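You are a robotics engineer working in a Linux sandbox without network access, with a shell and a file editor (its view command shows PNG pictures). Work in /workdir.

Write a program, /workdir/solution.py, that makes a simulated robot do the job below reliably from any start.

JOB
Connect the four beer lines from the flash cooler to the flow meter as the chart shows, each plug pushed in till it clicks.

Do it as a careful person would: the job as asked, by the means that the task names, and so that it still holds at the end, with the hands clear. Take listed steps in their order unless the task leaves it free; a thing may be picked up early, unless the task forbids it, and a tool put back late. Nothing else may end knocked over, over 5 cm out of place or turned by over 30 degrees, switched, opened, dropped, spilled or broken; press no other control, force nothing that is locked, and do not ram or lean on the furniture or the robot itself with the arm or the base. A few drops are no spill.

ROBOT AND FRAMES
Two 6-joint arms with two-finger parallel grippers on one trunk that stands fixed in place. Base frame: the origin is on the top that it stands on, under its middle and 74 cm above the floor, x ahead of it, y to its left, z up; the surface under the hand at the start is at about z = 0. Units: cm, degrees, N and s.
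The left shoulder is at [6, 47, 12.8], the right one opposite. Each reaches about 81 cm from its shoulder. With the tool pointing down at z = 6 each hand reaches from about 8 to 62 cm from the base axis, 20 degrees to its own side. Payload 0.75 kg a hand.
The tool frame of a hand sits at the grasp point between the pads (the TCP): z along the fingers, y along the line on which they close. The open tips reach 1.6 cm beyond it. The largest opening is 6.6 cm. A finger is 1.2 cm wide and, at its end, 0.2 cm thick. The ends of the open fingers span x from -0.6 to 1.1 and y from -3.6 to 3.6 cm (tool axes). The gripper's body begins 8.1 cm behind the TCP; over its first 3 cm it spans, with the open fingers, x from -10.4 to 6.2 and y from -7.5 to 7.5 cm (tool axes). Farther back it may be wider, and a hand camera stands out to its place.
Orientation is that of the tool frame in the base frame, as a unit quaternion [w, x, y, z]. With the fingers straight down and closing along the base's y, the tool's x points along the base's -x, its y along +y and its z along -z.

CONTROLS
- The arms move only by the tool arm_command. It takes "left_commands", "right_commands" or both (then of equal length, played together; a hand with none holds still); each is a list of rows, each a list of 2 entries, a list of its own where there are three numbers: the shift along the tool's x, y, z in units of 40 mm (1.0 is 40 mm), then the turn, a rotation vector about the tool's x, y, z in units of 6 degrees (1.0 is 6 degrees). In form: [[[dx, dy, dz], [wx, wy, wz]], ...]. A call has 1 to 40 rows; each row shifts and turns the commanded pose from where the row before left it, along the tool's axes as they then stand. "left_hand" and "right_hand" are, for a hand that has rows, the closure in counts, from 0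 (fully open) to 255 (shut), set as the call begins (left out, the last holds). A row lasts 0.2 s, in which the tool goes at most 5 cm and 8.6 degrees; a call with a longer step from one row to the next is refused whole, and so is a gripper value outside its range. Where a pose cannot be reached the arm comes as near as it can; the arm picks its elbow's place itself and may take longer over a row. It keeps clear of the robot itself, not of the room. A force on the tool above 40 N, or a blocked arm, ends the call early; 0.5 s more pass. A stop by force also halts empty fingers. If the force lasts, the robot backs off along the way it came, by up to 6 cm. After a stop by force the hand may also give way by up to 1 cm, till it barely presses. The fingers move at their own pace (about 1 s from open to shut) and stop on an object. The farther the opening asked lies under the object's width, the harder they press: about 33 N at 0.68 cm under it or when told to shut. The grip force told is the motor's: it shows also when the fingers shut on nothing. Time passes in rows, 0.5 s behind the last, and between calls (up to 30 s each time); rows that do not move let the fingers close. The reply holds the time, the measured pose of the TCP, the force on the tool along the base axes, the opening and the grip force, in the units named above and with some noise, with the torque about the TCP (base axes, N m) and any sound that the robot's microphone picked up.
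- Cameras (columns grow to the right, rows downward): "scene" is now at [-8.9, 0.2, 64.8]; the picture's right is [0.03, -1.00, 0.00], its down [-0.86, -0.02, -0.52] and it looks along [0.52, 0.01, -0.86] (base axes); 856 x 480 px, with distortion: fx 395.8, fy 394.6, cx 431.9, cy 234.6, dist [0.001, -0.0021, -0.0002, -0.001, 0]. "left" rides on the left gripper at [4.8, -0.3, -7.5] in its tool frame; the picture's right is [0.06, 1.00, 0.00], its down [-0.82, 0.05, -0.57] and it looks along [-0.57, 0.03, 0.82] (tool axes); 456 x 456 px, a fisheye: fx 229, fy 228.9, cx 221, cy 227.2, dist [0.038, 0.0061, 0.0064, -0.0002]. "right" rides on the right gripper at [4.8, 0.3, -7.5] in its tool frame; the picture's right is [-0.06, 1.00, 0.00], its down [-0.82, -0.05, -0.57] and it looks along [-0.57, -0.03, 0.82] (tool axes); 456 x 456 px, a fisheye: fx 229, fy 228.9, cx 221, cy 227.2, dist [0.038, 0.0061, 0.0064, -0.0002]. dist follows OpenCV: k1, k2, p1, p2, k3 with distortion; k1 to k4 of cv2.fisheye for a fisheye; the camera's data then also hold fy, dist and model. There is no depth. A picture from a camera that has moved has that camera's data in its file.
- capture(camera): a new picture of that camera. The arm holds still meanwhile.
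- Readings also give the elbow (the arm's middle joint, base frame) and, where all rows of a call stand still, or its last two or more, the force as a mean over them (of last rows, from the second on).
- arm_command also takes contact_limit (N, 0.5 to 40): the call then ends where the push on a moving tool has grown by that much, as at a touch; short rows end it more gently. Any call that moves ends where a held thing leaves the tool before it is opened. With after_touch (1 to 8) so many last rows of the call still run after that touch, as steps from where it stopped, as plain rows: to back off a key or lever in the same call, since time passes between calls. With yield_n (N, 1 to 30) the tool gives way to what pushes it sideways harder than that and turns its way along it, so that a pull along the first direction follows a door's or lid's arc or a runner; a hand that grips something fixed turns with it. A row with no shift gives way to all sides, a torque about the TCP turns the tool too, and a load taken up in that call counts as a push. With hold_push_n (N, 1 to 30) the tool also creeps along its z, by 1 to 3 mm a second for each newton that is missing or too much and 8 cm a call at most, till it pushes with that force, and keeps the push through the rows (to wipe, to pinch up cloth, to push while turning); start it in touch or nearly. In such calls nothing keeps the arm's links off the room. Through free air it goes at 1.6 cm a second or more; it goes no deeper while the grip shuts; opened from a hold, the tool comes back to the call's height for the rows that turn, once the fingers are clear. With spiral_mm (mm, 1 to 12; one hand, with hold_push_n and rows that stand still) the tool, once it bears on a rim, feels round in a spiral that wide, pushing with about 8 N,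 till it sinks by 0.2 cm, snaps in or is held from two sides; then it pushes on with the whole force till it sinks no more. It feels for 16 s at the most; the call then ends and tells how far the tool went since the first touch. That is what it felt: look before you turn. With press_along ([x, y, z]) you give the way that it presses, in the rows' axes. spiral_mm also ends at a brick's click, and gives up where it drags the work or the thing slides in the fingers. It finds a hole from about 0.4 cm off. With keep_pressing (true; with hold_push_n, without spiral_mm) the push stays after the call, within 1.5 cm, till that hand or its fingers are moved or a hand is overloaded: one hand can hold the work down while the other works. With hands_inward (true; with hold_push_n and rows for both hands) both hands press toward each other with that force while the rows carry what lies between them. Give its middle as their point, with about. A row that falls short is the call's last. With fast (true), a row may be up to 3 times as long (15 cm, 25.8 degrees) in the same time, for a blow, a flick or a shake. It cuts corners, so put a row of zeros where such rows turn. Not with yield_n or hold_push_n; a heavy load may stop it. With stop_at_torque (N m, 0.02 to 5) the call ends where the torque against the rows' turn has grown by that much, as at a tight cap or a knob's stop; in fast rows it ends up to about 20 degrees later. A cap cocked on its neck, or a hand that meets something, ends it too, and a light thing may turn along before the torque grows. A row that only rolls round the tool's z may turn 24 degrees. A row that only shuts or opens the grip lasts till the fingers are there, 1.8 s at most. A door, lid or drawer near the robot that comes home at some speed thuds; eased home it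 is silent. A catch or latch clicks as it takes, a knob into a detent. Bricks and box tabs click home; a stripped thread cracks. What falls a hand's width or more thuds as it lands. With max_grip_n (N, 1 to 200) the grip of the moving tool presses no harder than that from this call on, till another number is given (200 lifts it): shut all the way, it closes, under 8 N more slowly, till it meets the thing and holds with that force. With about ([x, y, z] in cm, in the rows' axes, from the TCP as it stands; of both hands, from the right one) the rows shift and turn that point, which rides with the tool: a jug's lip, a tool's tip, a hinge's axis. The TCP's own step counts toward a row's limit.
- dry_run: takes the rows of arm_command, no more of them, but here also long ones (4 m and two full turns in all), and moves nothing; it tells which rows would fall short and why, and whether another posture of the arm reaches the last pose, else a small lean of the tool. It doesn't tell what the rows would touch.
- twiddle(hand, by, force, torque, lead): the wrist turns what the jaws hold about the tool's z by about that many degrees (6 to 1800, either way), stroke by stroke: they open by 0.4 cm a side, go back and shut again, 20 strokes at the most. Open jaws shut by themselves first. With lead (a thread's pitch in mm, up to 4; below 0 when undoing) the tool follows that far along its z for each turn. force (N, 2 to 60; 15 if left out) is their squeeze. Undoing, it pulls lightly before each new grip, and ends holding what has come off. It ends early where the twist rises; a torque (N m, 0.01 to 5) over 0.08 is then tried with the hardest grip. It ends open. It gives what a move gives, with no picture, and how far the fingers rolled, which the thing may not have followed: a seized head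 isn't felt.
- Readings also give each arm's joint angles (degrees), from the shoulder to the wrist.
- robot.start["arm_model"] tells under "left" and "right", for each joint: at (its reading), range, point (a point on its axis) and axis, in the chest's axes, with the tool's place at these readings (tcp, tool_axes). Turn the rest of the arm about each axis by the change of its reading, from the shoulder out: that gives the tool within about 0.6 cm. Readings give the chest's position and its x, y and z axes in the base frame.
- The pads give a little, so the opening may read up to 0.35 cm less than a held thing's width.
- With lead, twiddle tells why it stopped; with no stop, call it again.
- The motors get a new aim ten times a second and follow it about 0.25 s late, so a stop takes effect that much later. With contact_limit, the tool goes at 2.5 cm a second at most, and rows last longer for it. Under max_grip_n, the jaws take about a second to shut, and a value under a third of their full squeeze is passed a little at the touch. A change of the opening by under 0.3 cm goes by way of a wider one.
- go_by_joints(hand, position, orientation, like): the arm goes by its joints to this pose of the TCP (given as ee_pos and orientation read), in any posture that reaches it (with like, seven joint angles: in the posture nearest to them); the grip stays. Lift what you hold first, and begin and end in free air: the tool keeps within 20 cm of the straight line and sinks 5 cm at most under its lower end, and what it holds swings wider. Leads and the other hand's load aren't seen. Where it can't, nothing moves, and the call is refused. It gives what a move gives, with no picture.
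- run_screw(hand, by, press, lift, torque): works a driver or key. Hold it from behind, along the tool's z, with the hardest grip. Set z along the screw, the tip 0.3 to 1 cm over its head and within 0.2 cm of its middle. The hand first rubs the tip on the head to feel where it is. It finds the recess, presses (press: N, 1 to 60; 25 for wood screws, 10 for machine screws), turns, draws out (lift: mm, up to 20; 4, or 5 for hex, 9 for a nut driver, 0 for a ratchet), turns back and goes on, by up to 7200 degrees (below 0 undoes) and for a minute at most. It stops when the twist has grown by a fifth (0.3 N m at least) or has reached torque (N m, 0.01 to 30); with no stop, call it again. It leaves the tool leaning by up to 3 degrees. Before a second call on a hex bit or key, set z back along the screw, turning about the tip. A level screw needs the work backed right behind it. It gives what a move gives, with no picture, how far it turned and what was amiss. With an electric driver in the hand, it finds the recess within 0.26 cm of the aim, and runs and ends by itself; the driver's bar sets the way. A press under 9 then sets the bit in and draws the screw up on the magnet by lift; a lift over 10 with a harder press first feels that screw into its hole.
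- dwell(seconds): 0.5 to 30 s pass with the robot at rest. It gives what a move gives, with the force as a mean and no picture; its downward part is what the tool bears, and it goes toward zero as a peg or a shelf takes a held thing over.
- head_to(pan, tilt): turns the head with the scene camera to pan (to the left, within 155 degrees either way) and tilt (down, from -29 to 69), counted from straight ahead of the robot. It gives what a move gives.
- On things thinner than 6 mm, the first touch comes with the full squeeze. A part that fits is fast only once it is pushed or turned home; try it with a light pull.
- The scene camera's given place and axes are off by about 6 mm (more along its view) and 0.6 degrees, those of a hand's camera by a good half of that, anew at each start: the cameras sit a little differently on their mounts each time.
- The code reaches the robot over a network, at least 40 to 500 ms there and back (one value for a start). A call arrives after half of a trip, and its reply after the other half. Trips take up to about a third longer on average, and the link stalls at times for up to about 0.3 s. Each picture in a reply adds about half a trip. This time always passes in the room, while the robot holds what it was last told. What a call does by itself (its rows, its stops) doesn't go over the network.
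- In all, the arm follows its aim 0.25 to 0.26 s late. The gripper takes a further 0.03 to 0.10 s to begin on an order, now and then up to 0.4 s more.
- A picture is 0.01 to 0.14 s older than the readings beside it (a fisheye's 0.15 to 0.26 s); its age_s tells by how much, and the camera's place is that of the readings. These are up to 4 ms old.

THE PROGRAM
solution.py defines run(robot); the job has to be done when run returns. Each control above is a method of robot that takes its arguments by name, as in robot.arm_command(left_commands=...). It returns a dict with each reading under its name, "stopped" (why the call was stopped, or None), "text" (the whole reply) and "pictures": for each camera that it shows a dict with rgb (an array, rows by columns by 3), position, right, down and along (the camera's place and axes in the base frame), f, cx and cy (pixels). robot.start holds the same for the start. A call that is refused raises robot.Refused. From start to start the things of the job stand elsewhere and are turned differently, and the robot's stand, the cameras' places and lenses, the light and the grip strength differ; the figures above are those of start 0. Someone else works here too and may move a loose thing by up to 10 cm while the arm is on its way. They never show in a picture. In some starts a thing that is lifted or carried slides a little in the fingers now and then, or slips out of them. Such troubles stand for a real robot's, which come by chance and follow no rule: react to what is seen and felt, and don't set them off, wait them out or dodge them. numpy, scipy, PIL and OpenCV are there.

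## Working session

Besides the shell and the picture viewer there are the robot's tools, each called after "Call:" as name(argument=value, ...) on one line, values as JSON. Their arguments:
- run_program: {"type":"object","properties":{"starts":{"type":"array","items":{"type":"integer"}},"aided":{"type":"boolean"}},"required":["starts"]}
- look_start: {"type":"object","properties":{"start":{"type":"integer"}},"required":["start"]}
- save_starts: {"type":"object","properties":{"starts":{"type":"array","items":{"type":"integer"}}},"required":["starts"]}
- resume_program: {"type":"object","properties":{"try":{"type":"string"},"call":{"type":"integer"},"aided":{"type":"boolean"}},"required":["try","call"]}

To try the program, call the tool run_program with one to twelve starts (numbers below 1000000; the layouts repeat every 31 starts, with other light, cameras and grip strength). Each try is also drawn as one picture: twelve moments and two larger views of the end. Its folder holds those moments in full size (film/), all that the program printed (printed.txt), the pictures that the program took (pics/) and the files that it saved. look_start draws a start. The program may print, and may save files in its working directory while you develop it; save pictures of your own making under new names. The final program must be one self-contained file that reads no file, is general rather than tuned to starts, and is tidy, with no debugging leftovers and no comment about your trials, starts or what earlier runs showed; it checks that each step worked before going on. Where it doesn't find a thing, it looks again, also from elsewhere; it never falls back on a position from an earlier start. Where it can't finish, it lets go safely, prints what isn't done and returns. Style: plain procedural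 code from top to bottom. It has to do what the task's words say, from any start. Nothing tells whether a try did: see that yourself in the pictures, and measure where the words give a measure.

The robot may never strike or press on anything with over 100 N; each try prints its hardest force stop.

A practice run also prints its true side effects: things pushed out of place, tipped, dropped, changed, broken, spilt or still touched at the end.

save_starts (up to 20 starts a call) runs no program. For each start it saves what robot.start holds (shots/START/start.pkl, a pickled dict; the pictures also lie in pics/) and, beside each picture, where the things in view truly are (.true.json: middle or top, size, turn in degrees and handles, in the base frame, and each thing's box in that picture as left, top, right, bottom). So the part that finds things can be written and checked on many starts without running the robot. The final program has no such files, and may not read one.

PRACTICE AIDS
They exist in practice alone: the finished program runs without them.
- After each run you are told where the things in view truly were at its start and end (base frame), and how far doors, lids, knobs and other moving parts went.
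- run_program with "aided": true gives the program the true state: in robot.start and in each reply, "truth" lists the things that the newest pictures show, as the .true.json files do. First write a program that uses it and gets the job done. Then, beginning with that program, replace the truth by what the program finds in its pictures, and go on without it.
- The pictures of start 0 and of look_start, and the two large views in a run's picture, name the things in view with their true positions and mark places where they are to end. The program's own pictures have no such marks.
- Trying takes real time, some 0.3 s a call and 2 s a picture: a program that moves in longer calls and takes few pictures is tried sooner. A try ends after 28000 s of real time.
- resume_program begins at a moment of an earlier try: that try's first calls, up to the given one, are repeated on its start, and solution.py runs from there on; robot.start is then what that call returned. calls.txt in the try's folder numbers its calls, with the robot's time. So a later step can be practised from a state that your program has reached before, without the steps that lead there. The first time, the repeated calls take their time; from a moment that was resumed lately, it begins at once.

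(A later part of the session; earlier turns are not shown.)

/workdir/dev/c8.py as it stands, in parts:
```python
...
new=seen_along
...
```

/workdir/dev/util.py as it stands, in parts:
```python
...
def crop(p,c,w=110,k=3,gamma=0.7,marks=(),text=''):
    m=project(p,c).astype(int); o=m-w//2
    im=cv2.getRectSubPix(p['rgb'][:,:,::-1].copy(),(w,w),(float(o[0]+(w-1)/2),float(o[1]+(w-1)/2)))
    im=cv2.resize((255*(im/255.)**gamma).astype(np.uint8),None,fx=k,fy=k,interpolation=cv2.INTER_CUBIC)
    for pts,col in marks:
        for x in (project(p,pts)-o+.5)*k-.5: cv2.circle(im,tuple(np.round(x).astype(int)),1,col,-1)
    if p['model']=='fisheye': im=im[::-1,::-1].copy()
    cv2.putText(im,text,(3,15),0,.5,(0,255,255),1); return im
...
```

Call:
run_program(starts=[170,171,172,173,174,175,176,177,178,179,180,181])

```text
start 170: the program ran to its end; ended at 1047 s after 407 calls; force stops 0; side effects: none; picture: runs/027_start170/film.png
truly, at the start (base frame, cm): yellow beer line middle [36.0, 19.4, 0.4]; yellow line plug middle [32.6, 48.4, 0.8], turned 19.0 degrees; yellow line plug middle [39.0, -9.6, 0.8], turned 17.0 degrees; red beer line middle [16.4, 6.6, 0.4]; red line plug middle [16.3, 35.7, 0.8], turned 9.0 degrees; red line plug middle [16.1, -22.6, 0.8], turned 12.0 degrees; blue beer line middle [21.8, 10.4, 0.4]; blue line plug middle [21.2, 39.5, 0.8], turned 8.0 degrees; blue line plug middle [21.8, -18.8, 0.8], turned 9.0 degrees; white beer line middle [43.0, 0.9, 0.4]; white line plug middle [39.7, 29.8, 0.8], turned 14.0 degrees; white line plug middle [45.9, -28.1, 0.8], turned 15.0 degrees; yellow name slat middle [26.0, -33.0, 2.9], turned -90.0 degrees; blue name slat middle [31.5, -33.0, 2.9], turned -90.0 degrees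; red name slat middle [20.5, -33.0, 2.9], turned -90.0 degrees; name slat rest middle [26.0, -33.0, 0.8], turned -90.0 degrees
truly, at the end (base frame, cm): yellow beer line middle [31.5, 13.3, 2.0]; yellow line plug middle [45.6, 24.8, 5.0], turned -83.0 degrees; yellow line plug middle [45.6, 5.8, 5.0], turned 91.0 degrees; red beer line middle [33.0, 17.5, 2.6]; red line plug middle [45.6, 35.8, 5.0], turned 85.0 degrees; red line plug middle [45.6, 0.2, 5.0], turned -85.0 degrees; blue beer line middle [31.5, 5.5, 2.3]; blue line plug middle [45.6, 19.3, 5.0], turned -86.0 degrees; blue line plug middle [45.6, -5.2, 5.0], turned -97.0 degrees; white beer line middle [34.8, 9.4, 2.3]; white line plug middle [45.6, 30.3, 5.0], turned -73.0 degrees; white line plug middle [45.6, -10.7, 5.0], turned 91.0 degrees; tall brush middle [17.8, 63.5, 9.6], turned 90.0 degrees; yellow name slat middle [26.0, -33.0, 2.9], turned -90.0 degrees; red name slat middle [20.5, -33.0, 2.9], turned -90.0 degrees; blue name slat middle [31.5, -33.0, 2.9], turned -90.0 degrees

start 171: the program ran to its end; ended at 970 s after 369 calls; force stops 0; side effects: none; picture: runs/027_start171/film.png
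truly, at the start (base frame, cm): yellow beer line middle [37.2, 11.9, 0.4]; yellow line plug middle [42.1, 40.5, 0.8], turned -22.0 degrees; yellow line plug middle [37.4, -17.2, 0.8], turned 2.0 degrees; red beer line middle [22.7, 7.0, 0.4]; red line plug middle [22.8, 36.1, 0.8], turned 8.0 degrees; red line plug middle [22.1, -22.2, 0.8], turned 11.0 degrees; blue beer line middle [32.7, 22.3, 0.4]; blue line plug middle [33.6, 51.4, 0.8], turned -14.0 degrees; blue line plug middle [31.4, -6.8, 0.8], turned -8.0 degrees; white beer line middle [44.0, 8.1, 0.4]; white line plug middle [45.5, 37.2, 0.8], turned -10.0 degrees; white line plug middle [45.0, -21.1, 0.8], turned 13.0 degrees; blue name slat middle [36.5, -33.0, 2.9], turned -90.0 degrees; yellow name slat middle [31.0, -33.0, 2.9], turned -90.0 degrees; red name slat middle [25.5, -33.0, 2.9], turned -90.0 degrees; name slat rest middle [31.0, -33.0, 0.8], turned -90.0 degrees
truly, at the end (base frame, cm): yellow beer line middle [36.3, 13.6, 2.0]; yellow line plug middle [50.6, 24.8, 5.0], turned 93.0 degrees; yellow line plug middle [50.6, 5.7, 5.0], turned -90.0 degrees; red beer line middle [38.0, 17.6, 2.8]; red line plug middle [50.6, 35.7, 5.0], turned 91.0 degrees; red line plug middle [50.6, 0.2, 5.0], turned 90.0 degrees; blue beer line middle [36.4, 6.1, 2.7]; blue line plug middle [50.5, 19.3, 5.0], turned 92.0 degrees; blue line plug middle [50.6, -5.3, 5.0], turned 69.0 degrees; white beer line middle [39.9, 9.3, 2.1]; white line plug middle [50.6, 30.2, 5.0], turned 88.0 degrees; white line plug middle [50.6, -10.8, 5.0], turned 83.0 degrees; tall brush middle [22.8, 63.5, 9.6], turned 90.0 degrees; red name slat middle [25.5, -33.0, 2.9], turned -90.0 degrees; yellow name slat middle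 [31.0, -33.0, 2.9], turned -90.0 degrees; short brush middle [14.0, 63.5, 7.9], turned 90.0 degrees

start 172: the program ran to its end; ended at 1744 s after 593 calls; force stops 0; side effects: none; picture: runs/027_start172/film.png
truly, at the start (base frame, cm): yellow beer line middle [42.6, 8.4, 0.4]; yellow line plug middle [43.5, 37.6, 0.8], turned 10.0 degrees; yellow line plug middle [41.3, -20.7, 0.8], turned 8.0 degrees; red beer line middle [19.5, 26.4, 0.4]; red line plug middle [18.5, 54.1, 0.8], turned -87.0 degrees; red line plug middle [22.9, -0.4, 0.8], turned 26.0 degrees; blue beer line middle [29.2, 17.3, 0.4]; blue line plug middle [30.9, 46.5, 0.8], turned 3.0 degrees; blue line plug middle [25.8, -11.7, 0.8], turned -5.0 degrees; white beer line middle [39.1, 3.7, 0.4]; white line plug middle [39.8, 32.8, 0.8], turned 6.0 degrees; white line plug middle [38.0, -25.5, 0.8], turned 7.0 degrees; yellow name slat middle [26.0, -33.0, 2.9], turned -90.0 degrees; blue name slat middle [31.5, -33.0, 2.9], turned -90.0 degrees; red name slat middle [20.5, -33.0, 2.9], turned -90.0 degrees; name slat rest middle [26.0, -33.0, 0.8], turned -90.0 degrees
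truly, at the end (base frame, cm): yellow beer line middle [31.3, 13.1, 2.0]; yellow line plug middle [45.6, 24.7, 5.0], turned -89.0 degrees; yellow line plug middle [45.6, 5.8, 5.0], turned -94.0 degrees; red beer line middle [33.1, 17.2, 2.7]; red line plug middle [45.6, 35.8, 5.0], turned 84.0 degrees; red line plug middle [45.6, 0.3, 5.0], turned -96.0 degrees; blue beer line middle [31.5, 7.5, 3.0]; blue line plug middle [45.6, 19.3, 5.0], turned 86.0 degrees; blue line plug middle [45.6, -5.3, 5.0], turned 86.0 degrees; white beer line middle [34.9, 9.5, 2.0]; white line plug middle [45.6, 30.3, 5.0], turned 87.0 degrees; white line plug middle [45.7, -10.7, 5.0], turned 103.0 degrees; tall brush middle [17.8, 63.5, 9.6], turned 90.0 degrees; yellow name slat middle [26.0, -33.0, 2.9], turned -90.0 degrees; red name slat middle [20.5, -33.0, 2.9], turned -90.0 degrees; blue name slat middle [31.5, -33.0, 2.9], turned -90.0 degrees

start 173: the program ran to its end; ended at 1141 s after 401 calls; force stops 0; side effects: none; picture: runs/027_start173/film.png
truly, at the start (base frame, cm): yellow beer line middle [44.3, 20.3, 0.4]; yellow line plug middle [45.0, 49.5, 0.8], turned 29.0 degrees; yellow line plug middle [43.9, -9.0, 0.8], turned 23.0 degrees; red beer line middle [24.3, 20.3, 0.4]; red line plug middle [25.6, 49.4, 0.8], turned 6.0 degrees; red line plug middle [22.6, -8.9, 0.8], turned 9.0 degrees; blue beer line middle [34.0, 23.0, 0.4]; blue line plug middle [34.7, 52.2, 0.8], turned 5.0 degrees; blue line plug middle [32.7, -6.1, 0.8], turned 7.0 degrees; white beer line middle [38.3, 14.1, 0.4]; white line plug middle [36.1, 43.2, 0.8], turned 12.0 degrees; white line plug middle [40.0, -15.0, 0.8], turned 13.0 degrees; yellow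 name slat middle [26.0, -33.0, 2.9], turned -90.0 degrees; blue name slat middle [31.5, -33.0, 2.9], turned -90.0 degrees; red name slat middle [20.5, -33.0, 2.9], turned -90.0 degrees; name slat rest middle [26.0, -33.0, 0.8], turned -90.0 degrees
truly, at the end (base frame, cm): yellow beer line middle [32.3, 11.6, 2.3]; yellow line plug middle [45.6, 24.8, 5.0], turned 90.0 degrees; yellow line plug middle [45.6, 5.8, 5.0], turned -93.0 degrees; red beer line middle [32.9, 17.3, 2.7]; red line plug middle [45.6, 35.8, 5.0], turned -92.0 degrees; red line plug middle [45.6, 0.3, 5.0], turned 150.0 degrees; blue beer line middle [32.0, 8.6, 2.7]; blue line plug middle [45.5, 19.3, 5.0], turned -105.0 degrees; blue line plug middle [45.6, -5.2, 5.0], turned -91.0 degrees; white beer line middle [34.8, 9.5, 2.1]; white line plug middle [45.5, 30.3, 5.0], turned 92.0 degrees; white line plug middle [45.7, -10.7, 5.0], turned 91.0 degrees; tall brush middle [17.8, 63.5, 9.6], turned 90.0 degrees; yellow name slat middle [26.0, -33.0, 2.9], turned -90.0 degrees; red name slat middle [20.5, -33.0, 2.9], turned -90.0 degrees; blue name slat middle [31.5, -33.0, 2.9], turned -90.0 degrees

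start 174: the program ran to its end; ended at 996 s after 396 calls; force stops 0; side effects: none; picture: runs/027_start174/film.png
truly, at the start (base frame, cm): yellow beer line middle [46.4, 7.9, 0.4]; yellow line plug middle [44.6, 36.2, 0.8], turned 4.0 degrees; yellow line plug middle [47.1, -20.7, 0.8], turned 3.0 degrees; red beer line middle [36.8, 2.9, 0.4]; red line plug middle [37.4, 32.0, 0.8], turned 7.0 degrees; red line plug middle [35.7, -26.2, 0.8], turned 10.0 degrees; blue beer line middle [23.7, 3.4, 0.4]; blue line plug middle [21.2, 32.4, 0.8], turned 12.0 degrees; blue line plug middle [25.8, -25.7, 0.8], turned 13.0 degrees; white beer line middle [48.5, -4.1, 0.5]; white line plug middle [43.1, 23.9, 0.8], turned -10.0 degrees; white line plug middle [54.7, -31.3, 0.8], turned 34.0 degrees; blue name slat middle [36.5, -38.0, 2.9], turned -90.0 degrees; yellow name slat middle [31.0, -38.0, 2.9], turned -90.0 degrees; red name slat middle [25.5, -38.0, 2.9], turned -90.0 degrees; name slat rest middle [31.0, -38.0, 0.8], turned -90.0 degrees
truly, at the end (base frame, cm): yellow beer line middle [36.1, 9.3, 2.2]; yellow line plug middle [50.6, 19.8, 5.0], turned 143.0 degrees; yellow line plug middle [50.6, 0.7, 5.0], turned 91.0 degrees; red beer line middle [38.2, 12.5, 2.1]; red line plug middle [50.6, 30.8, 5.0], turned 92.0 degrees; red line plug middle [50.6, -4.7, 5.0], turned 115.0 degrees; blue beer line middle [36.5, 0.4, 2.5]; blue line plug middle [50.6, 14.3, 5.1], turned -100.0 degrees; blue line plug middle [50.6, -10.2, 5.0], turned 100.0 degrees; white beer line middle [40.1, 4.2, 2.1]; white line plug middle [50.6, 25.3, 5.0], turned 92.0 degrees; white line plug middle [50.6, -15.7, 5.0], turned 91.0 degrees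; tall brush middle [22.9, 59.6, 9.6], turned 84.0 degrees; red name slat middle [25.5, -38.0, 2.9], turned -90.0 degrees; yellow name slat middle [31.0, -38.0, 2.9], turned -90.0 degrees; short brush middle [14.1, 60.6, 7.9], turned 83.0 degrees

start 175: the program ran to its end; ended at 1200 s after 452 calls; force stops 0; side effects: none; picture: runs/027_start175/film.png
truly, at the start (base frame, cm): yellow beer line middle [24.4, 5.0, 0.7]; yellow line plug middle [-1.7, 5.5, 0.8], turned 111.0 degrees; yellow line plug middle [40.9, -13.9, 0.8], turned -170.0 degrees; red beer line middle [21.8, 21.3, 0.4]; red line plug middle [25.7, 50.1, 0.8], turned 4.0 degrees; red line plug middle [17.4, -7.6, 0.8], turned 1.0 degrees; blue beer line middle [35.2, 20.5, 0.4]; blue line plug middle [32.2, 49.5, 0.8], turned 17.0 degrees; blue line plug middle [37.8, -8.5, 0.8], turned 87.0 degrees; white beer line middle [40.4, 20.8, 0.4]; white line plug middle [40.0, 49.5, 0.8], turned 23.0 degrees; white line plug middle [43.3, -7.5, 0.8], turned 38.0 degrees; yellow name slat middle [26.0, -33.0, 2.9], turned -90.0 degrees; blue name slat middle [31.5, -33.0, 2.9], turned -90.0 degrees; red name slat middle [20.5, -33.0, 2.9], turned -90.0 degrees; name slat rest middle [26.0, -33.0, 0.8], turned -90.0 degrees
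truly, at the end (base frame, cm): yellow beer line middle [33.5, 21.1, 4.2]; yellow line plug middle [45.5, 24.8, 5.0], turned -92.0 degrees; yellow line plug middle [45.6, 5.8, 5.0], turned -90.0 degrees; red beer line middle [33.1, 17.6, 2.3]; red line plug middle [45.6, 35.8, 5.0], turned -91.0 degrees; red line plug middle [45.6, 0.3, 5.0], turned -91.0 degrees; blue beer line middle [31.9, 7.7, 1.9]; blue line plug middle [45.6, 19.3, 5.0], turned 130.0 degrees; blue line plug middle [45.6, -5.2, 5.0], turned -96.0 degrees; white beer line middle [34.8, 9.4, 2.3]; white line plug middle [45.6, 30.3, 5.0], turned 148.0 degrees; white line plug middle [45.6, -10.7, 5.0], turned -98.0 degrees; tall brush middle [17.8, 63.5, 9.6], turned 90.0 degrees; yellow name slat middle [26.0, -33.0, 2.9], turned -90.0 degrees; red name slat middle [20.5, -33.0, 2.9], turned -90.0 degrees; blue name slat middle [31.5, -33.0, 2.9], turned -90.0 degrees

start 176: the program ran to its end; ended at 1056 s after 410 calls; force stops 0; side effects: none; picture: runs/027_start176/film.png
truly, at the start (base frame, cm): yellow beer line middle [40.0, 3.6, 0.7]; yellow line plug middle [36.6, 32.3, 0.8], turned -91.0 degrees; yellow line plug middle [41.0, -25.6, 0.8], turned 98.0 degrees; red beer line middle [24.9, 7.4, 0.4]; red line plug middle [19.6, 36.0, 0.8], turned 19.0 degrees; red line plug middle [29.8, -21.4, 0.8], turned 22.0 degrees; blue beer line middle [36.7, 22.3, 0.4]; blue line plug middle [40.2, 51.2, 0.8], turned 16.0 degrees; blue line plug middle [32.6, -6.6, 0.8], turned 16.0 degrees; white beer line middle [42.3, 10.8, 0.5]; white line plug middle [42.0, 39.9, 0.8], turned 12.0 degrees; white line plug middle [43.4, -18.2, 0.8], turned -46.0 degrees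; yellow price slat middle [38.0, -36.5, 2.9], turned -90.0 degrees; blue name slat middle [31.5, -33.0, 2.9], turned -90.0 degrees; yellow name slat middle [26.0, -33.0, 2.9], turned -90.0 degrees; red name slat middle [20.5, -33.0, 2.9], turned -90.0 degrees
truly, at the end (base frame, cm): yellow beer line middle [33.4, 9.8, 2.8]; yellow line plug middle [45.6, 24.8, 5.0], turned 90.0 degrees; yellow line plug middle [45.6, 5.7, 5.0], turned -90.0 degrees; red beer line middle [32.9, 17.3, 3.4]; red line plug middle [45.6, 35.8, 5.0], turned 95.0 degrees; red line plug middle [45.6, 0.3, 5.0], turned -102.0 degrees; blue beer line middle [31.9, 9.7, 2.6]; blue line plug middle [45.6, 19.3, 5.0], turned 89.0 degrees; blue line plug middle [45.6, -5.3, 5.0], turned 90.0 degrees; white beer line middle [34.3, 9.8, 2.7]; white line plug middle [45.6, 30.3, 5.0], turned 58.0 degrees; white line plug middle [45.6, -10.7, 5.0], turned 92.0 degrees; tall brush middle [17.8, 63.5, 9.6], turned 90.0 degrees; yellow name slat middle [26.0, -33.0, 2.9], turned -90.0 degrees; red name slat middle [20.5, -33.0, 2.9], turned -90.0 degrees; blue name slat middle [31.5, -33.0, 2.9], turned -90.0 degrees

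start 177: the program ran to its end; ended at 1340 s after 493 calls; force stops 0; side effects: none; picture: runs/027_start177/film.png
truly, at the start (base frame, cm): yellow beer line middle [38.8, 5.9, 0.5]; yellow line plug middle [32.5, 34.1, 0.8], turned 29.0 degrees; yellow line plug middle [42.9, -22.8, 0.8], turned -21.0 degrees; red beer line middle [16.8, 10.8, 0.4]; red line plug middle [20.9, 39.6, 0.8], turned 0.0 degrees; red line plug middle [12.2, -18.0, 0.8], turned 3.0 degrees; blue beer line middle [27.7, 15.1, 0.4]; blue line plug middle [32.6, 43.8, 0.8], turned 8.0 degrees; blue line plug middle [22.3, -13.6, 0.8], turned 12.0 degrees; white beer line middle [35.5, 11.1, 0.4]; white line plug middle [37.2, 39.5, 0.8], turned 11.0 degrees; white line plug middle [33.1, -17.5, 0.8], turned -5.0 degrees; blue name slat middle [31.5, -33.0, 2.9], turned -90.0 degrees; yellow name slat middle [26.0, -33.0, 2.9], turned -90.0 degrees; red name slat middle [20.5, -33.0, 2.9], turned -90.0 degrees; name slat rest middle [26.0, -33.0, 0.8], turned -90.0 degrees
truly, at the end (base frame, cm): yellow beer line middle [31.4, 12.9, 2.1]; yellow line plug middle [45.6, 24.8, 5.0], turned 87.0 degrees; yellow line plug middle [45.6, 5.8, 5.0], turned -90.0 degrees; red beer line middle [33.1, 17.1, 2.8]; red line plug middle [45.6, 35.8, 5.0], turned -93.0 degrees; red line plug middle [45.6, 0.3, 5.0], turned -93.0 degrees; blue beer line middle [31.4, 6.3, 2.3]; blue line plug middle [45.6, 19.3, 5.0], turned 86.0 degrees; blue line plug middle [45.6, -5.2, 5.0], turned -93.0 degrees; white beer line middle [34.8, 9.3, 2.2]; white line plug middle [45.6, 30.3, 5.0], turned -91.0 degrees; white line plug middle [45.6, -10.7, 5.0], turned -109.0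 degrees; tall brush middle [17.8, 63.5, 9.6], turned 90.0 degrees; yellow name slat middle [26.0, -33.0, 2.9], turned -90.0 degrees; red name slat middle [20.5, -33.0, 2.9], turned -90.0 degrees; blue name slat middle [31.5, -33.0, 2.9], turned -90.0 degrees

start 178: the program ran to its end; ended at 1010 s after 404 calls; force stops 0; side effects: none; picture: runs/027_start178/film.png
truly, at the start (base frame, cm): yellow beer line middle [32.4, 15.0, 0.4]; yellow line plug middle [32.4, 44.1, 0.8], turned 12.0 degrees; yellow line plug middle [31.9, -14.2, 0.8], turned 10.0 degrees; red beer line middle [15.3, 7.9, 0.4]; red line plug middle [14.9, 37.0, 0.8], turned 9.0 degrees; red line plug middle [15.3, -21.3, 0.8], turned 12.0 degrees; blue beer line middle [27.8, 14.2, 0.4]; blue line plug middle [27.4, 43.3, 0.8], turned 8.0 degrees; blue line plug middle [27.7, -15.0, 0.8], turned 9.0 degrees; white beer line middle [40.4, 8.8, 0.4]; white line plug middle [42.3, 37.8, 0.8], turned 4.0 degrees; white line plug middle [38.1, -20.3, 0.8], turned 5.0 degrees; yellow name slat middle [26.0, -33.0, 2.9], turned -90.0 degrees; blue name slat middle [31.5, -33.0, 2.9], turned -90.0 degrees; red name slat middle [20.5, -33.0, 2.9], turned -90.0 degrees; name slat rest middle [26.0, -33.0, 0.8], turned -90.0 degrees
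truly, at the end (base frame, cm): yellow beer line middle [32.0, 11.8, 2.1]; yellow line plug middle [45.6, 24.8, 5.0], turned -85.0 degrees; yellow line plug middle [45.6, 5.8, 5.0], turned -93.0 degrees; red beer line middle [33.0, 17.4, 2.8]; red line plug middle [45.6, 35.8, 5.0], turned 103.0 degrees; red line plug middle [45.6, 0.2, 5.0], turned -90.0 degrees; blue beer line middle [31.6, 7.6, 2.2]; blue line plug middle [45.6, 19.3, 5.0], turned -88.0 degrees; blue line plug middle [45.6, -5.2, 5.0], turned -112.0 degrees; white beer line middle [34.6, 9.2, 2.6]; white line plug middle [45.5, 30.2, 5.0], turned -91.0 degrees; white line plug middle [45.6, -10.7, 5.0], turned -99.0 degrees; yellow name slat middle [26.0, -33.0, 2.9], turned -90.0 degrees; red name slat middle [20.5, -33.0, 2.9], turned -90.0 degrees; tall brush middle [17.8, 63.5, 9.6], turned 90.0 degrees; blue name slat middle [31.5, -33.1, 2.9], turned -90.0 degrees

start 179: the program ran to its end; ended at 1070 s after 434 calls; force stops 0; side effects: none; picture: runs/027_start179/film.png
truly, at the start (base frame, cm): yellow beer line middle [38.3, 23.1, 0.4]; yellow line plug middle [38.0, 52.3, 0.8], turned 12.0 degrees; yellow line plug middle [38.1, -6.1, 0.8], turned 11.0 degrees; red beer line middle [14.0, 2.7, 0.4]; red line plug middle [16.0, 31.8, 0.8], turned 4.0 degrees; red line plug middle [11.6, -26.4, 0.8], turned 7.0 degrees; blue beer line middle [24.6, 15.1, 0.4]; blue line plug middle [21.1, 44.1, 0.8], turned 14.0 degrees; blue line plug middle [27.6, -13.9, 0.8], turned 15.0 degrees; white beer line middle [33.0, 7.6, 0.4]; white line plug middle [37.5, 36.4, 0.8], turned -1.0 degrees; white line plug middle [27.9, -21.1, 0.8], turned -1.0 degrees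; blue name slat middle [31.5, -33.0, 2.9], turned -90.0 degrees; yellow name slat middle [26.0, -33.0, 2.9], turned -90.0 degrees; red name slat middle [20.5, -33.0, 2.9], turned -90.0 degrees; name slat rest middle [26.0, -33.0, 0.8], turned -90.0 degrees
truly, at the end (base frame, cm): yellow beer line middle [31.5, 13.0, 2.2]; yellow line plug middle [45.6, 24.7, 5.0], turned 90.0 degrees; yellow line plug middle [45.6, 5.7, 5.0], turned 91.0 degrees; red beer line middle [33.1, 17.1, 2.5]; red line plug middle [45.5, 35.7, 5.0], turned -90.0 degrees; red line plug middle [45.6, 0.3, 5.0], turned -89.0 degrees; blue beer line middle [31.6, 9.1, 2.2]; blue line plug middle [45.5, 19.3, 5.0], turned -91.0 degrees; blue line plug middle [45.6, -5.3, 5.0], turned 90.0 degrees; white beer line middle [34.8, 9.4, 2.1]; white line plug middle [45.5, 30.2, 5.0], turned 93.0 degrees; white line plug middle [45.6, -10.8, 5.0], turned 78.0 degrees; tall brush middle [17.8, 63.5, 9.6], turned 90.0 degrees; yellow name slat middle [26.0, -33.0, 2.9], turned -90.0 degrees; red name slat middle [20.5, -33.0, 2.9], turned -90.0 degrees; blue name slat middle [31.5, -33.0, 2.9], turned -90.0 degrees

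start 180: the program ran to its end; ended at 1142 s after 439 calls; force stops 0; side effects: none; picture: runs/027_start180/film.png
truly, at the start (base frame, cm): 
truly, at the end (base frame, cm): yellow beer line middle [31.5, 12.7, 2.4]; yellow line plug middle [45.6, 24.8, 5.0], turned 37.0 degrees; yellow line plug middle [45.6, 5.7, 5.0], turned -91.0 degrees; red beer line middle [32.9, 17.6, 2.8]; red line plug middle [45.6, 35.8, 5.0], turned 148.0 degrees; red line plug middle [45.6, 0.3, 5.0], turned -80.0 degrees; blue beer line middle [31.8, 5.7, 1.9]; blue line plug middle [45.6, 19.3, 5.0], turned 71.0 degrees; blue line plug middle [45.6, -5.2, 5.0], turned -102.0 degrees; white beer line middle [34.7, 9.4, 2.3]; white line plug middle [45.6, 30.3, 5.0], turned 95.0 degrees; white line plug middle [45.6, -10.7, 5.0], turned 90.0 degrees; tall brush middle [17.8, 63.5, 9.6], turned 90.0 degrees; yellow name slat middle [26.0, -33.0, 2.9], turned -90.0 degrees; red name slat middle [20.5, -33.0, 2.9], turned -90.0 degrees; blue name slat middle [31.5, -33.0, 2.9], turned -90.0 degrees

start 181: the program ran to its end; ended at 1009 s after 398 calls; force stops 0; side effects: none; picture: runs/027_start181/film.png
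truly, at the start (base frame, cm): yellow beer line middle [43.2, 4.5, 0.4]; yellow line plug middle [38.7, 33.2, 0.8], turned 6.0 degrees; yellow line plug middle [47.1, -24.4, 0.8], turned -10.0 degrees; red beer line middle [21.0, 12.9, 0.4]; red line plug middle [23.2, 41.9, 0.8], turned 4.0 degrees; red line plug middle [18.2, -16.2, 0.8], turned 7.0 degrees; blue beer line middle [33.4, 16.3, 0.4]; blue line plug middle [34.4, 45.4, 0.8], turned 5.0 degrees; blue line plug middle [31.8, -12.9, 0.8], turned 6.0 degrees; white beer line middle [41.4, 0.3, 0.5]; white line plug middle [42.4, 29.4, 0.8], turned -36.0 degrees; white line plug middle [40.6, -28.9, 0.8], turned 20.0 degrees; yellow name slat middle [31.0, -33.0, 2.9], turned -90.0 degrees; red name slat middle [25.5, -33.0, 2.9], turned -90.0 degrees; blue name slat middle [36.5, -33.0, 2.9], turned -90.0 degrees; name slat rest middle [31.0, -33.0, 0.8], turned -90.0 degrees
truly, at the end (base frame, cm): yellow beer line middle [37.7, 10.7, 2.2]; yellow line plug middle [50.5, 24.7, 5.0], turned -99.0 degrees; yellow line plug middle [50.6, 5.7, 5.0], turned -91.0 degrees; red beer line middle [38.0, 17.4, 2.6]; red line plug middle [50.5, 35.8, 5.0], turned 92.0 degrees; red line plug middle [50.6, 0.2, 5.0], turned 98.0 degrees; blue beer line middle [36.4, 6.6, 2.4]; blue line plug middle [50.6, 19.3, 5.0], turned 92.0 degrees; blue line plug middle [50.6, -5.3, 5.0], turned -91.0 degrees; white beer line middle [39.9, 9.2, 2.4]; white line plug middle [50.6, 30.2, 5.0], turned 88.0 degrees; white line plug middle [50.6, -10.8, 5.0], turned -87.0 degrees; tall brush middle [22.8, 63.5, 9.6], turned 90.0 degrees; red name slat middle [25.5, -33.0, 2.9], turned -90.0 degrees; yellow name slat middle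 [31.0, -33.0, 2.9], turned -90.0 degrees; short brush middle [14.0, 63.5, 7.9], turned 90.0 degrees
```

```bash
cd /workdir; ls runs/027_start170; for d in runs/027_start*; do echo "$d printed: $(wc -c < $d/printed.txt)"; done; head -c 1500 runs/027_start172/calls.txt; echo; grep -il "heard" runs/027_start170/* 2>/dev/null; cmp solution.py dev/clean_027.py && echo unchanged
```

```text
calls.txt
film
film.png
pics
printed.txt
solution.py
runs/027_start170 printed: 0
runs/027_start171 printed: 0
runs/027_start172 printed: 0
runs/027_start173 printed: 0
runs/027_start174 printed: 0
runs/027_start175 printed: 0
runs/027_start176 printed: 0
runs/027_start177 printed: 0
runs/027_start178 printed: 0
runs/027_start179 printed: 0
runs/027_start180 printed: 0
runs/027_start181 printed: 0
1 0.2 s capture
2 2.8 s arm_command
3 3.1 s capture
4 3.6 s capture
5 7.3 s arm_command
6 7.5 s capture
7 9.1 s head_to
8 10.3 s dwell
9 10.6 s capture
10 14.2 s arm_command
11 18.0 s arm_command
12 18.3 s capture
13 22.4 s arm_command
14 26.5 s arm_command
15 26.7 s capture
16 31.0 s arm_command
17 33.1 s arm_command
18 53.0 s arm_command
19 57.2 s arm_command
20 61.1 s arm_command
21 61.3 s capture
22 65.5 s arm_command
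23 67.6 s arm_command
24 85.3 s arm_command
25 85.6 s capture
26 95.9 s arm_command
27 101.4 s arm_command
28 101.7 s capture
29 106.8 s arm_command
30 107.1 s capture
31 110.2 s arm_command
32 111.8 s arm_command
33 114.4 s arm_command
34 115.4 s arm_command
35 117.3 s arm_command
36 119.4 s arm_command
37 120.3 s arm_command
38 122.3 s arm_command
39 126.1 s arm_command
40 132.1 s arm_command
41 134.5 s arm_command
42 139.0 s arm_command
43 140.3 s arm_command
44 144.7 s arm_command
45 145.7 s arm_command
46 147.7 s arm_command
47 149.7 s arm_command
48 153.0 s arm_command
49 158.8 s arm_command
50 164.0 s arm_command
51 164.3 s capture
52 171.3 s arm_command
53 176.9 s arm_command
54 177.2 s capture
55 182.0 s arm_command
56 182.3 s capture
57 185.8 s arm_command
58 187.2 s arm_command
59 189.8 s arm_command
60 190.8 s arm_command
61 192.7 s arm_command
62 195.1 s arm_command
63 196.1 s arm_command
64 198.1 s arm_command
65 198.3 s capture
66 205.2 s arm_command
67 211.0 s arm_command
68 219.4 s arm_command
69 223.6 s arm_command
70 226.0 s arm_command
71
runs/027_start170/solution.py
unchanged
```

View /workdir/runs/027_start172/film.png

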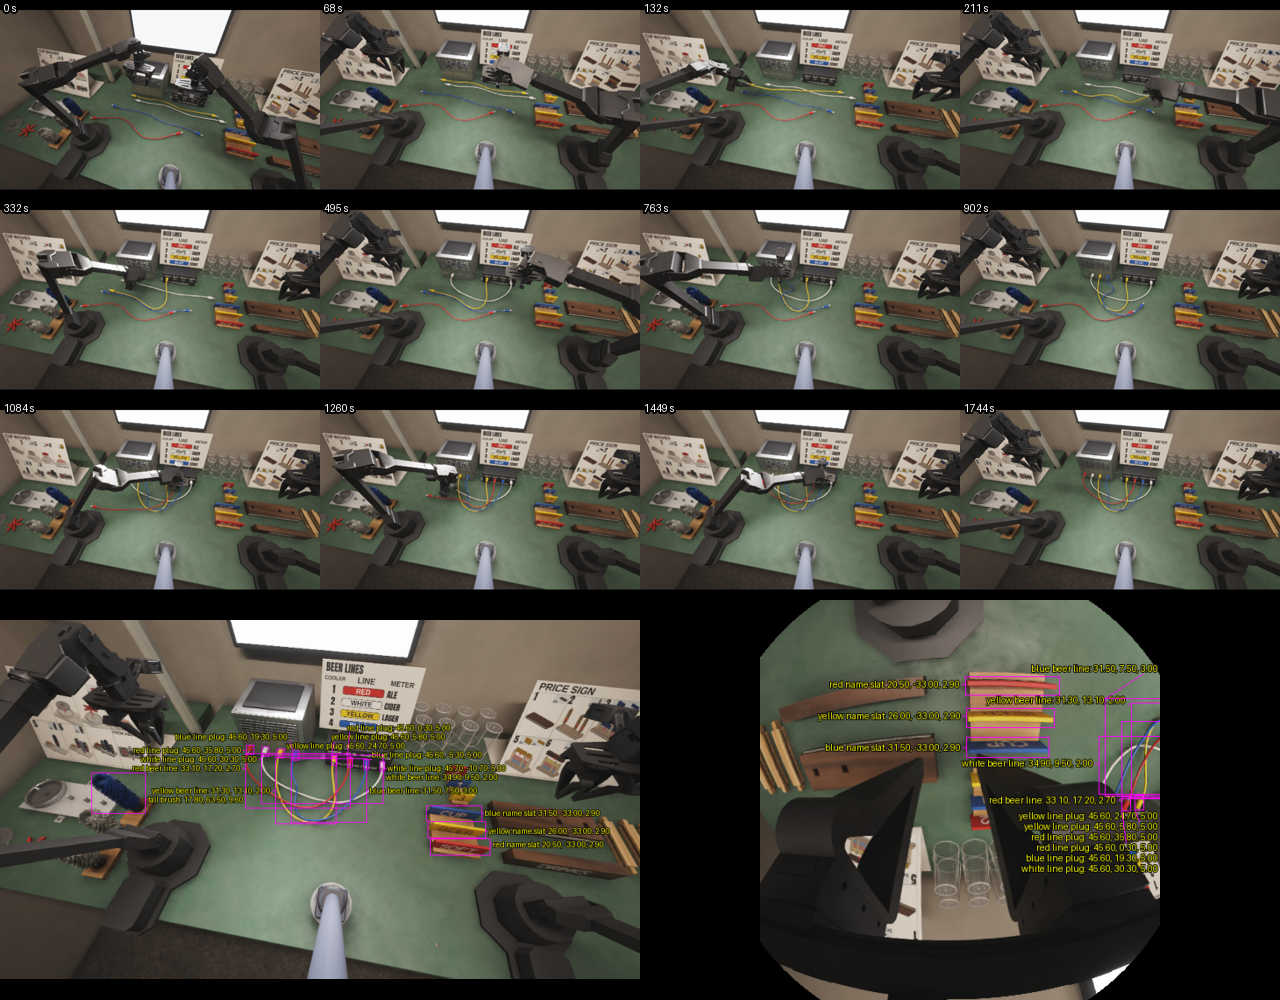

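```bash
cd /workdir; cat dev/sum.py | head -40; python3 dev/sum.py 025 | cut -c1-260; python3 dev/sum.py 026 | cut -c1-260; grep -il "thud" runs/02[56]_start*/log.txt; ls runs/027_start172/pics | head -12; ls runs/027_start172/pics | tail -4
```

```text
import sys,glob,re
for d in sorted(glob.glob('/workdir/runs/%s*/log.txt'%sys.argv[1]),key=lambda d:int(re.findall(r'start(\d+)',d)[0])):
    print('##',d.split('/')[-2]); cur=''
    for l in open(d):
        w=l.split(); n,t,k=w[:3]; rest=' '.join(w[3:])
        if k=='next_step':
            if cur: print(cur)
            m=re.search(r'\(\((\w+), (\w+)\), \{kind: (?=(\w+))[\w ]+, hand: (\w).*centre: \[(.*?)\].*score: (\S+)\}.*grasp \[(.*?)\]',rest)
            if m:
                c=[float(x) for x in m[5].split()]; g=[float(x) for x in m[7].split()]
                cur='%s %s %s%s %s (%.0f,%.0f) %.0f/%.0f/%.0f'%(n,m[1][:3],m[2][0],m[4].upper(),'' if m[3]=='plug' else m[3].upper(),c[0],c[1],*g[3:])
            else: cur=n+' '+rest[10:60]
        elif k=='pick_up' and 'FAIL' in rest: cur+=' pick'+rest
        elif k=='slide_in': cur+=' in' if 'True' in rest else ' miss'
        elif k=='press' and w[4]=='5': cur+=' shake'
        elif k=='held_plug' and 'None' in rest: cur+=' nofit@'+n
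        elif k=='aim_grasp' and 'None' in rest: cur+=' noaim'
        elif k=='move': cur+=' moveFAIL@'+n
        elif k=='enter_socket' and 'None' in rest: cur+=' enterFAIL'
        elif k=='push_till_click': cur+=' click' if 'True' in rest else ' noclick'
        elif k=='carry_out' and 'False' in rest: cur+=' FAILED'
        elif k=='!!' and 'snap' not in rest:
            e=re.sub(r"'hardest press[^']*',? ?",'',rest.split(' ',1)[1])
            if len(e)>3: cur+=' @'+n+re.sub(r'stopped in row \d+ \(\w+ hand\): ','',e)[2:34]
        elif k in('push_again','unhook','swing_to_parking','park','still_plugged'): cur+=' '+k.upper()+'@'+n
        elif k=='note': cur+=' <'+rest+'>'
    print(cur)
## 025_start146
25 yel mR  (42,-21) -80/22/20 shake in click
69 whi cL  (37,41) 100/45/-20 in click
115 yel cL  (32,36) 80/45/0 in click
158 whi mR  (33,-16) -80/22/0 in click
200 blu cL  (32,45) 80/45/0 in click
246 blu mR  (24,-11) -80/22/0 in click
288 red cL  (20,40) 80/45/20 in click
333 red mL  (12,-7) -110/33/-20 in click
## 025_start147
25 whi cL MOVE (43,37) -90/45/20
51 whi mR  (39,-23) -110/22/0 in click
94 yel cL  (33,43) 90/45/0 in click
136 yel mR  (33,-23) -90/33/0 shake in @173the arm was blocked; the command noclick click
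190 blu cL  (28,42) 90/45/0 shake in click
233 blu mR  (27,-14) -60/22/0 shake in click
276 whi cL  (25,32) 60/45/0 in click
318 red cL  (15,36) 90/45/10 in click
361 red mL  (15,-11) -100/33/-10 in click
## 025_start148
25 yel mL  (38,-6) -90/22/20 in click
68 yel cL  (37,50) 90/45/-10 in click
112 whi cL  (37,35) 80/45/-10 in click
155 whi mR  (28,-19) -90/22/0 in click
198 blu mR  (26,-14) -80/22/0 in click
241 blu cL  (21,39) 90/45/10 in click
284 red cL  (16,30) 90/45/10 in click
328 red mL  (14,-9) -110/33/-20 in click
## 025_start149
25 yel mR  (46,-24) -80/22/20 in click
67 yel cL MOVE (42,35) -80/5/30
93 whi cL MOVE (44,46) -90/25/10
119 whi mR  (36,-7) -80/22/10 in click
161 blu mR  (33,-21) -80/22/0 in click
204 blu cL  (32,36) 100/45/0 shake in click
247 whi cL  (30,36) 70/45/0 in click
292 yel cL  (27,36) 60/45/0 in click
337 red cL  (22,34) 80/45/0 in click
380 red mL  (13,-6) -110/33/-20 in click
## 025_start150
25 yel mR  (46,-22) -80/22/10 shake in click
68 whi cL  (41,28) 90/45/-10 in click
112 whi mR  (38,-16) -70/22/0 in click
154 yel cL  (35,31) 120/45/0 in click
198 blu cL  (33,45) 80/45/0 in click
243 blu mR  (32,-9) -70/22/0 shake in click
286 red cL  (22,42) 80/45/20 in click
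329 red mL  (17,-10) -110/22/0 in click
## 025_start151
25 whi mR MOVE (49,-14) -80/25/20 @39the held thing left the tool; th moveFAIL@39 FAILED
43 whi mR PULL (46,-1) 100/5/-20
69 yel mR  (46,-27) -80/22/20 in click
111 whi cL  (40,18) 50/45/0 in click
155 yel cL  (37,33) 80/45/0 in click
197 blu mR  (30,-28) -70/22/0 in click
240 red cL  (25,23) 100/45/10 in click
283 whi mR  (22,-21) -100/33/-10 in click
326 red mR  (19,-15) -100/22/-10 in click
368 blu cL  (18,26) 90/45/10 in click
## 025_start152
25 yel mL PULL (42,7) -70/25/20
53 whi mR  (40,-26) -90/22/10 in click
96 yel cL  (39,39) 50/45/0 in click
138 whi cL  (30,31) 90/45/0 in click
183 blu mR  (26,-20) -80/22/0 in click
225 yel mL  (30,-3) -30/22/0 shake in click
268 blu cL  (22,36) 90/45/0 shake in click
311 red cL  (18,40) 80/45/20 in click
354 red mL  (14,-9) -100/33/-20 shake in click
## 025_start153
25 whi cL MOVE (41,51) 90/5/0
51 yel cL  (37,56) 80/45/0 in click
94 yel mL  (32,-3) -80/22/0 in click
137 whi mR  (43,-4) -60/22/20 in click
180 whi cL  (30,42) 80/45/0 in click
224 blu cL  (26,51) 90/45/0 shake in click
267 blu mR  (28,-6) -70/22/10 in click
309 red cL MOVE (21,51) 90/5/20
335 red cL  (28,52) 80/45/0 in click
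379 red mL  (20,-7) -90/22/0 shake in click
## 025_start154
25 whi mR  (47,-22) -90/22/0 in click
67 whi cL  (45,35) 90/45/-20 in click
111 yel cL  (42,40) 70/45/0 in click
154 yel mR MOVE (42,-15) -70/25/10
182 red cL  (39,56) 80/45/0 in click
225 yel mL  (32,-10) -70/33/0 in click
267 blu cL  (32,44) 80/45/0 in click
311 red mL  (27,-1) -110/22/0 in click
353 blu mR  (22,-15) -90/22/0 in click
## 025_start155
25 yel cL  (42,53) 90/45/-20 in click
69 yel mL PULL (43,3) -60/25/10
95 whi cL  (33,37) 90/45/-10 nofit@109 pickFAILED w 1.55 FAILED
115 whi cL  (33,37) 90/45/-10 in click
159 red cL  (33,52) 80/45/0 in click
205 yel mL  (27,2) -50/22/0 in click
248 whi mR  (38,-18) -70/22/0 in click
291 blu mR  (28,-14) -80/22/0 in click
335 blu cL  (24,45) 90/45/20 in click
379 red mL  (20,-7) -80/22/0 in click
## 025_start156
 moveFAIL@22
24 whi mL  (44,-1) -90/22/20 in click
66 yel mR MOVE (44,-19) -90/5/0
92 yel cL  (44,37) 80/45/-20 in click
135 whi cL  (47,43) 60/45/-20 in click
179 yel mR MOVE (38,-13) -60/5/-10 moveFAIL@202
204 yel mL  (38,-3) -70/22/0 in click
247 blu cL  (37,58) 80/45/0 in click
291 blu mL  (31,-0) -100/22/0 in click
334 red cL  (25,55) 80/45/20 nofit@348 pickFAILED w 1.57 FAILED
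354 red cL  (25,55) 80/45/20 in click
397 red mL  (20,1) -100/22/0 in click
## 025_start157
25 yel mL  (37,-7) -80/22/10 shake in @64the arm was blocked; the command noclick click
81 whi mR MOVE (44,-13) 100/25/-10
107 whi cL  (34,42) 100/45/-10 shake miss shake in click
166 whi mR  (35,-14) -70/22/0 in click
208 yel cL  (28,50) 90/45/0 in click
258 blu mR  (27,-10) -80/22/0 in click
302 red cL  (25,34) 70/45/0 shake miss shake miss in click
377 blu cL PULL (19,34) 110/25/10
403 blu cL  (17,34) 140/45/20 in click
450 red mL  (13,-8) -100/22/-20 in click
## 026_start158
25 whi cR PULL (45,-3) 70/5/-20
51 yel cL  (40,45) 100/45/0 in click
94 blu mR  (47,-23) -80/22/20 nofit@114 enterFAIL FAILED
124 whi cL  (37,7) 20/45/0 shake in click
169 yel mL PULL (48,4) -50/25/20
194 yel mL  (37,1) -60/22/0 in click
237 blu cL  (38,31) 110/45/-10 in click
279 blu mR  (32,-27) -80/33/0 in click
321 red mR  (26,-20) -90/22/0 in click
363 red cL  (25,35) 80/45/0 in click
406 whi mR  (23,-19) -110/22/-10 in click
## 026_start159
25 yel mR MOVE (48,-5) -90/5/20 @39the held thing left the tool; th moveFAIL@39 FAILED
43 yel mL MOVE (47,-6) -90/25/30 @57the held thing left the tool; th moveFAIL@57 FAILED
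61 yel cL MOVE (46,52) 90/5/0
87 whi cL  (41,38) 80/45/0 in click
131 whi mR  (48,-13) -70/22/20 nofit@151 enterFAIL FAILED
161 red cL  (36,50) 80/45/0 in click
203 yel cL  (28,57) 110/45/0 in click
248 blu cL  (27,40) 90/45/0 in click
291 red mL  (24,-7) -100/22/0 shake in click
333 yel mL MOVE (35,2) -80/5/10 moveFAIL@356
358 yel mL  (36,-1) -50/33/0 in click
400 whi mR  (33,-13) -70/33/0 in click
443 blu mR  (32,-17) -70/33/0 in click
## 026_start160
25 yel mL  (48,-3) -80/22/20 in click
69 yel cL  (43,51) 90/45/-20 in click
112 blu cL  (38,53) 90/45/0 in click
155 blu mL  (39,-4) -80/22/0 in click
198 whi mR  (54,-20) -80/22/20 in click
240 whi cL MOVE (26,20) -20/25/0
266 whi cL  (31,31) 80/45/0 in click
309 red mL  (25,-15) -80/33/10 in click
352 red cL  (22,43) 80/45/20 in click
## 026_start161
25 yel mL  (40,-8) -80/33/20 in click
67 whi mR  (43,-18) -80/22/20 shake in click
111 whi cL  (38,37) 70/45/0 in click
154 yel cL  (32,49) 100/45/0 in click
197 blu mR  (33,-12) -80/22/0 in click
239 blu cL  (27,44) 90/45/0 in click
282 red cL  (20,32) 80/45/0 in click
326 red mL  (17,-9) -100/22/-10 in click
## 026_start162
25 yel cL MOVE (45,48) -90/25/20
51 whi cL  (41,41) 70/45/-20 in click
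94 blu cL  (40,54) 80/45/-20 in click
138 yel mL  (40,-5) -60/33/10 in click
181 yel cL  (33,53) 90/45/0 in click
224 blu mL  (29,-2) -110/22/0 in click
266 red cL  (21,42) 80/45/20 in click
309 red mL  (19,-5) -90/22/0 in click
351 whi mL PULL (38,11) 10/25/0 moveFAIL@365 moveFAIL@366 FAILED
375 whi mL PULL (37,12) -170/5/20 moveFAIL@393 moveFAIL@394 FAILED
403 whi mL PULL (39,13) 20/25/-10 moveFAIL@426 moveFAIL@427 FAILED
436 whi mL PULL (40,14) 20/25/-20 moveFAIL@459 moveFAIL@460 FAILED
469 whi mL MOVE (44,15) 20/45/-20 noaim pickFAILED w 2.58 FAILED
478  None
481 whi mL MOVE (42,37) 20/25/-30 noaim pickFAILED w 2.59 FAILED
492 whi mL MOVE (37,34) -150/5/10 noaim pickFAILED w 2.58 FAILED
501 whi mL PULL (39,13) 10/45/0 moveFAIL@521 moveFAIL@522 FAILED
531 whi mR MOVE (37,13) 10/45/20 noaim pickFAILED w 2.57 FAILED
540 whi mL PULL (36,12) -170/5/20 moveFAIL@562 moveFAIL@563 FAILED
572 whi mL PULL (41,15) 30/25/-10
601 whi mL  (31,22) 10/33/0 nofit@615 pickFAILED w 1.46 FAILED
621 whi mL  (31,22) 20/33/0 nofit@635 pickFAILED w 1.47 FAILED
641 whi mL PULL (35,21) 80/5/-10 moveFAIL@657 FAILED
666 whi mL PULL (36,26) 70/45/10 pickFAILED w 0.00 FAILED
694 whi mL  (30,22) 30/33/0 nofit@708 pickFAILED w 1.47 FAILED
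714 whi mL  (30,22) 20/33/0 nofit@728 pickFAILED w 1.48 FAILED
734 whi mL MOVE (29,22) 30/25/-10
760 whi mR  (26,-4) -20/22/0 in @799the arm was blocked; the command noclick click noclick PUSH_AGAIN@827 @837the arm was blocked; the command noclick PUSH_AGAIN@840 noclick PUSH_AGAIN@852 noclick PUSH_AGAIN@865 noclick PUSH_AGAIN@878 noclick PUSH_AGAIN@890 no
## 026_start163
25 yel cL  (42,51) 90/45/-10 in click
69 yel mL  (36,-4) -100/22/10 in click
111 whi mR  (49,-26) -80/22/20 shake in click
154 blu cL  (36,52) 80/45/0 in click
196 red cL  (31,44) 80/45/0 in click
239 red mL  (20,-9) -90/22/0 in click
281 blu mR  (27,-4) -80/22/10 nofit@295 pickFAILED w 1.48 FAILED moveFAIL@298
300 blu mL  (27,-4) -80/33/0 nofit@316 pickFAILED w 1.47 FAILED
322 blu mR MOVE (27,-3) -80/5/0 moveFAIL@338 FAILED
347 whi cL MOVE (33,-11) -10/25/-20 noaim pickFAILED w 2.57 FAILED
356  None
359  None
362 whi cL  (26,-4) -90/45/0 noaim pickFAILED w 2.56 FAILED
373  None
376  None
379 whi cL MOVE (41,-11) 10/25/-20 noaim pickFAILED w 2.57 FAILED
390  None
393  None
396  None
399  None
402 blu mL PULL (23,4) -70/5/-10
428 blu mL  (24,9) -70/22/0 in click
470  None
473  None
476  None
479  None
482 whi cR PULL (29,5) 70/25/0
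508 whi cL  (27,19) 100/45/0 pickFAILED w 1.44 FAILED
528 whi cL  (26,19) 100/45/0 pickFAILED w 1.43 FAILED
548 whi cL MOVE (27,19) 90/5/-10 pickFAILED w 1.82 FAILED
567 whi cR PULL (25,1) 70/25/0
593 whi cL  (24,11) 100/45/0 moveFAIL@610 FAILED
619 whi cL  (27,17) 80/45/0 in click noclick PUSH_AGAIN@672 @682the arm was blocked; the command noclick PUSH_AGAIN@685 noclick PUSH_AGAIN@697 @707the arm was blocked; the command noclick PUSH_AGAIN@710 noclick PUSH_AGAIN@724 noclick PUSH_AGAIN@738 @749the arm
## 026_start164
25 blu cL MOVE (45,34) -60/25/10
51 whi cL  (42,43) 90/45/-10 in click
93 whi mR  (43,-17) -80/22/10 in click
135 yel cL  (37,49) 90/45/0 in click
178 blu mR  (37,-21) -100/22/0 shake in click
221 yel mL  (35,-9) -100/33/10 shake miss in click
272 blu cL  (32,37) 60/45/0 in click
314 red mR  (27,-18) -80/22/0 shake in click
356 red cL  (19,39) 90/45/10 in click
## 026_start165
25 whi mL PULL (49,8) 80/5/-20
51 whi cL MOVE (47,40) -80/25/10
77 whi cL  (39,41) 70/45/0 in click
121 yel mR  (37,-12) -20/22/0 in click
165 whi mR  (49,-13) -50/45/10 in click
208 blu cL  (36,47) 80/45/0 in click
251 yel cL  (33,24) 20/45/0 in click
294 blu mR  (31,-12) -70/22/0 in click
337 red cL  (25,29) 80/45/0 in click
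380 red mL  (17,-11) -110/33/0 in click
## 026_start166
25 whi cL MOVE (48,50) -100/5/10
53 whi mL  (43,-8) -90/33/20 in click
95 blu cL  (37,50) 90/45/0 in click
138 yel mR  (35,-16) -90/45/10 in @175the arm was blocked; the command noclick @185the arm was blocked (hand on som noclick click
202 yel cL  (33,40) 100/45/0 in click
244 blu mL  (32,-5) -70/22/0 in click
286 whi cL  (31,38) 80/45/0 in click
330 red mL  (25,-4) -90/22/0 in click
372 red cL  (24,50) 90/45/20 in click
## 026_start167
 moveFAIL@16
24 whi cL MOVE (48,40) -100/25/10
50 whi mR  (42,-16) -70/22/0 in click
92 whi cL  (37,32) 70/45/0 in click
136 yel mR  (37,-20) -80/22/0 in click
178 yel cL  (36,40) 70/45/0 in click
221 blu mR  (33,-22) -80/22/0 in click
263 blu cL  (30,34) 90/45/0 in click
306 red mR  (24,-22) -90/22/0 shake in click
348 red cL  (24,35) 80/45/0 in click
## 026_start168
 moveFAIL@22
24 yel cL MOVE (49,56) 90/5/0
50 yel mL  (44,0) -90/22/20 in click
92 whi mR MOVE (45,-8) 70/25/0
118 whi cL  (40,47) 80/45/0 in click
162 whi mR  (38,-12) -80/22/10 in click
204 blu cL  (38,48) 80/45/0 in click
248 blu mL  (30,-9) -90/45/0 in @285the arm was blocked; the command noclick click
302 yel cL  (30,52) 100/45/0 in click
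346 red mL  (27,-14) -80/33/10 in click
389 red cL  (23,44) 90/45/20 in click
## 026_start169
25 yel mL  (40,-8) -90/22/20 in click
68 whi mR  (40,-16) -90/22/20 in click
111 whi cL  (39,34) 60/45/0 in click
154 yel cL  (32,48) 90/45/0 in click
198 blu mR  (27,-15) -80/22/0 in click
241 blu cL  (20,37) 90/45/10 in click
284 red mR  (16,-24) -80/22/0 shake in click
327 red cL  (10,34) 90/45/20 nofit@341 pickFAILED w 1.54 FAILED
347 red cL  (10,34) 90/45/20 in click
000_left.json
000_left.png
000_right.json
000_right.png
000_scene.json
000_scene.png
001_left.json
001_left.png
003_left.json
003_left.png
004_right.json
004_right.png
531_left.json
531_left.png
550_scene.json
550_scene.png
```

```bash
cd /workdir; python3 - <<'E'
from PIL import Image
import glob
ims=[]
for s in range(170,182):
    f=sorted(glob.glob(f'runs/027_start{s}/pics/*scene.png'))[-1]
    im=Image.open(f).convert('RGB'); w,h=im.size
    ims.append(im.crop((int(w*.33),int(h*.05),int(w*.74),int(h*.62))).resize((470,368),Image.LANCZOS))
W=Image.new('RGB',(470*4,368*3))
for i,im in enumerate(ims): W.paste(im,(470*(i%4),368*(i//4)))
W.save('dev/ends_027.png')
E
```

```text
(no output)
```

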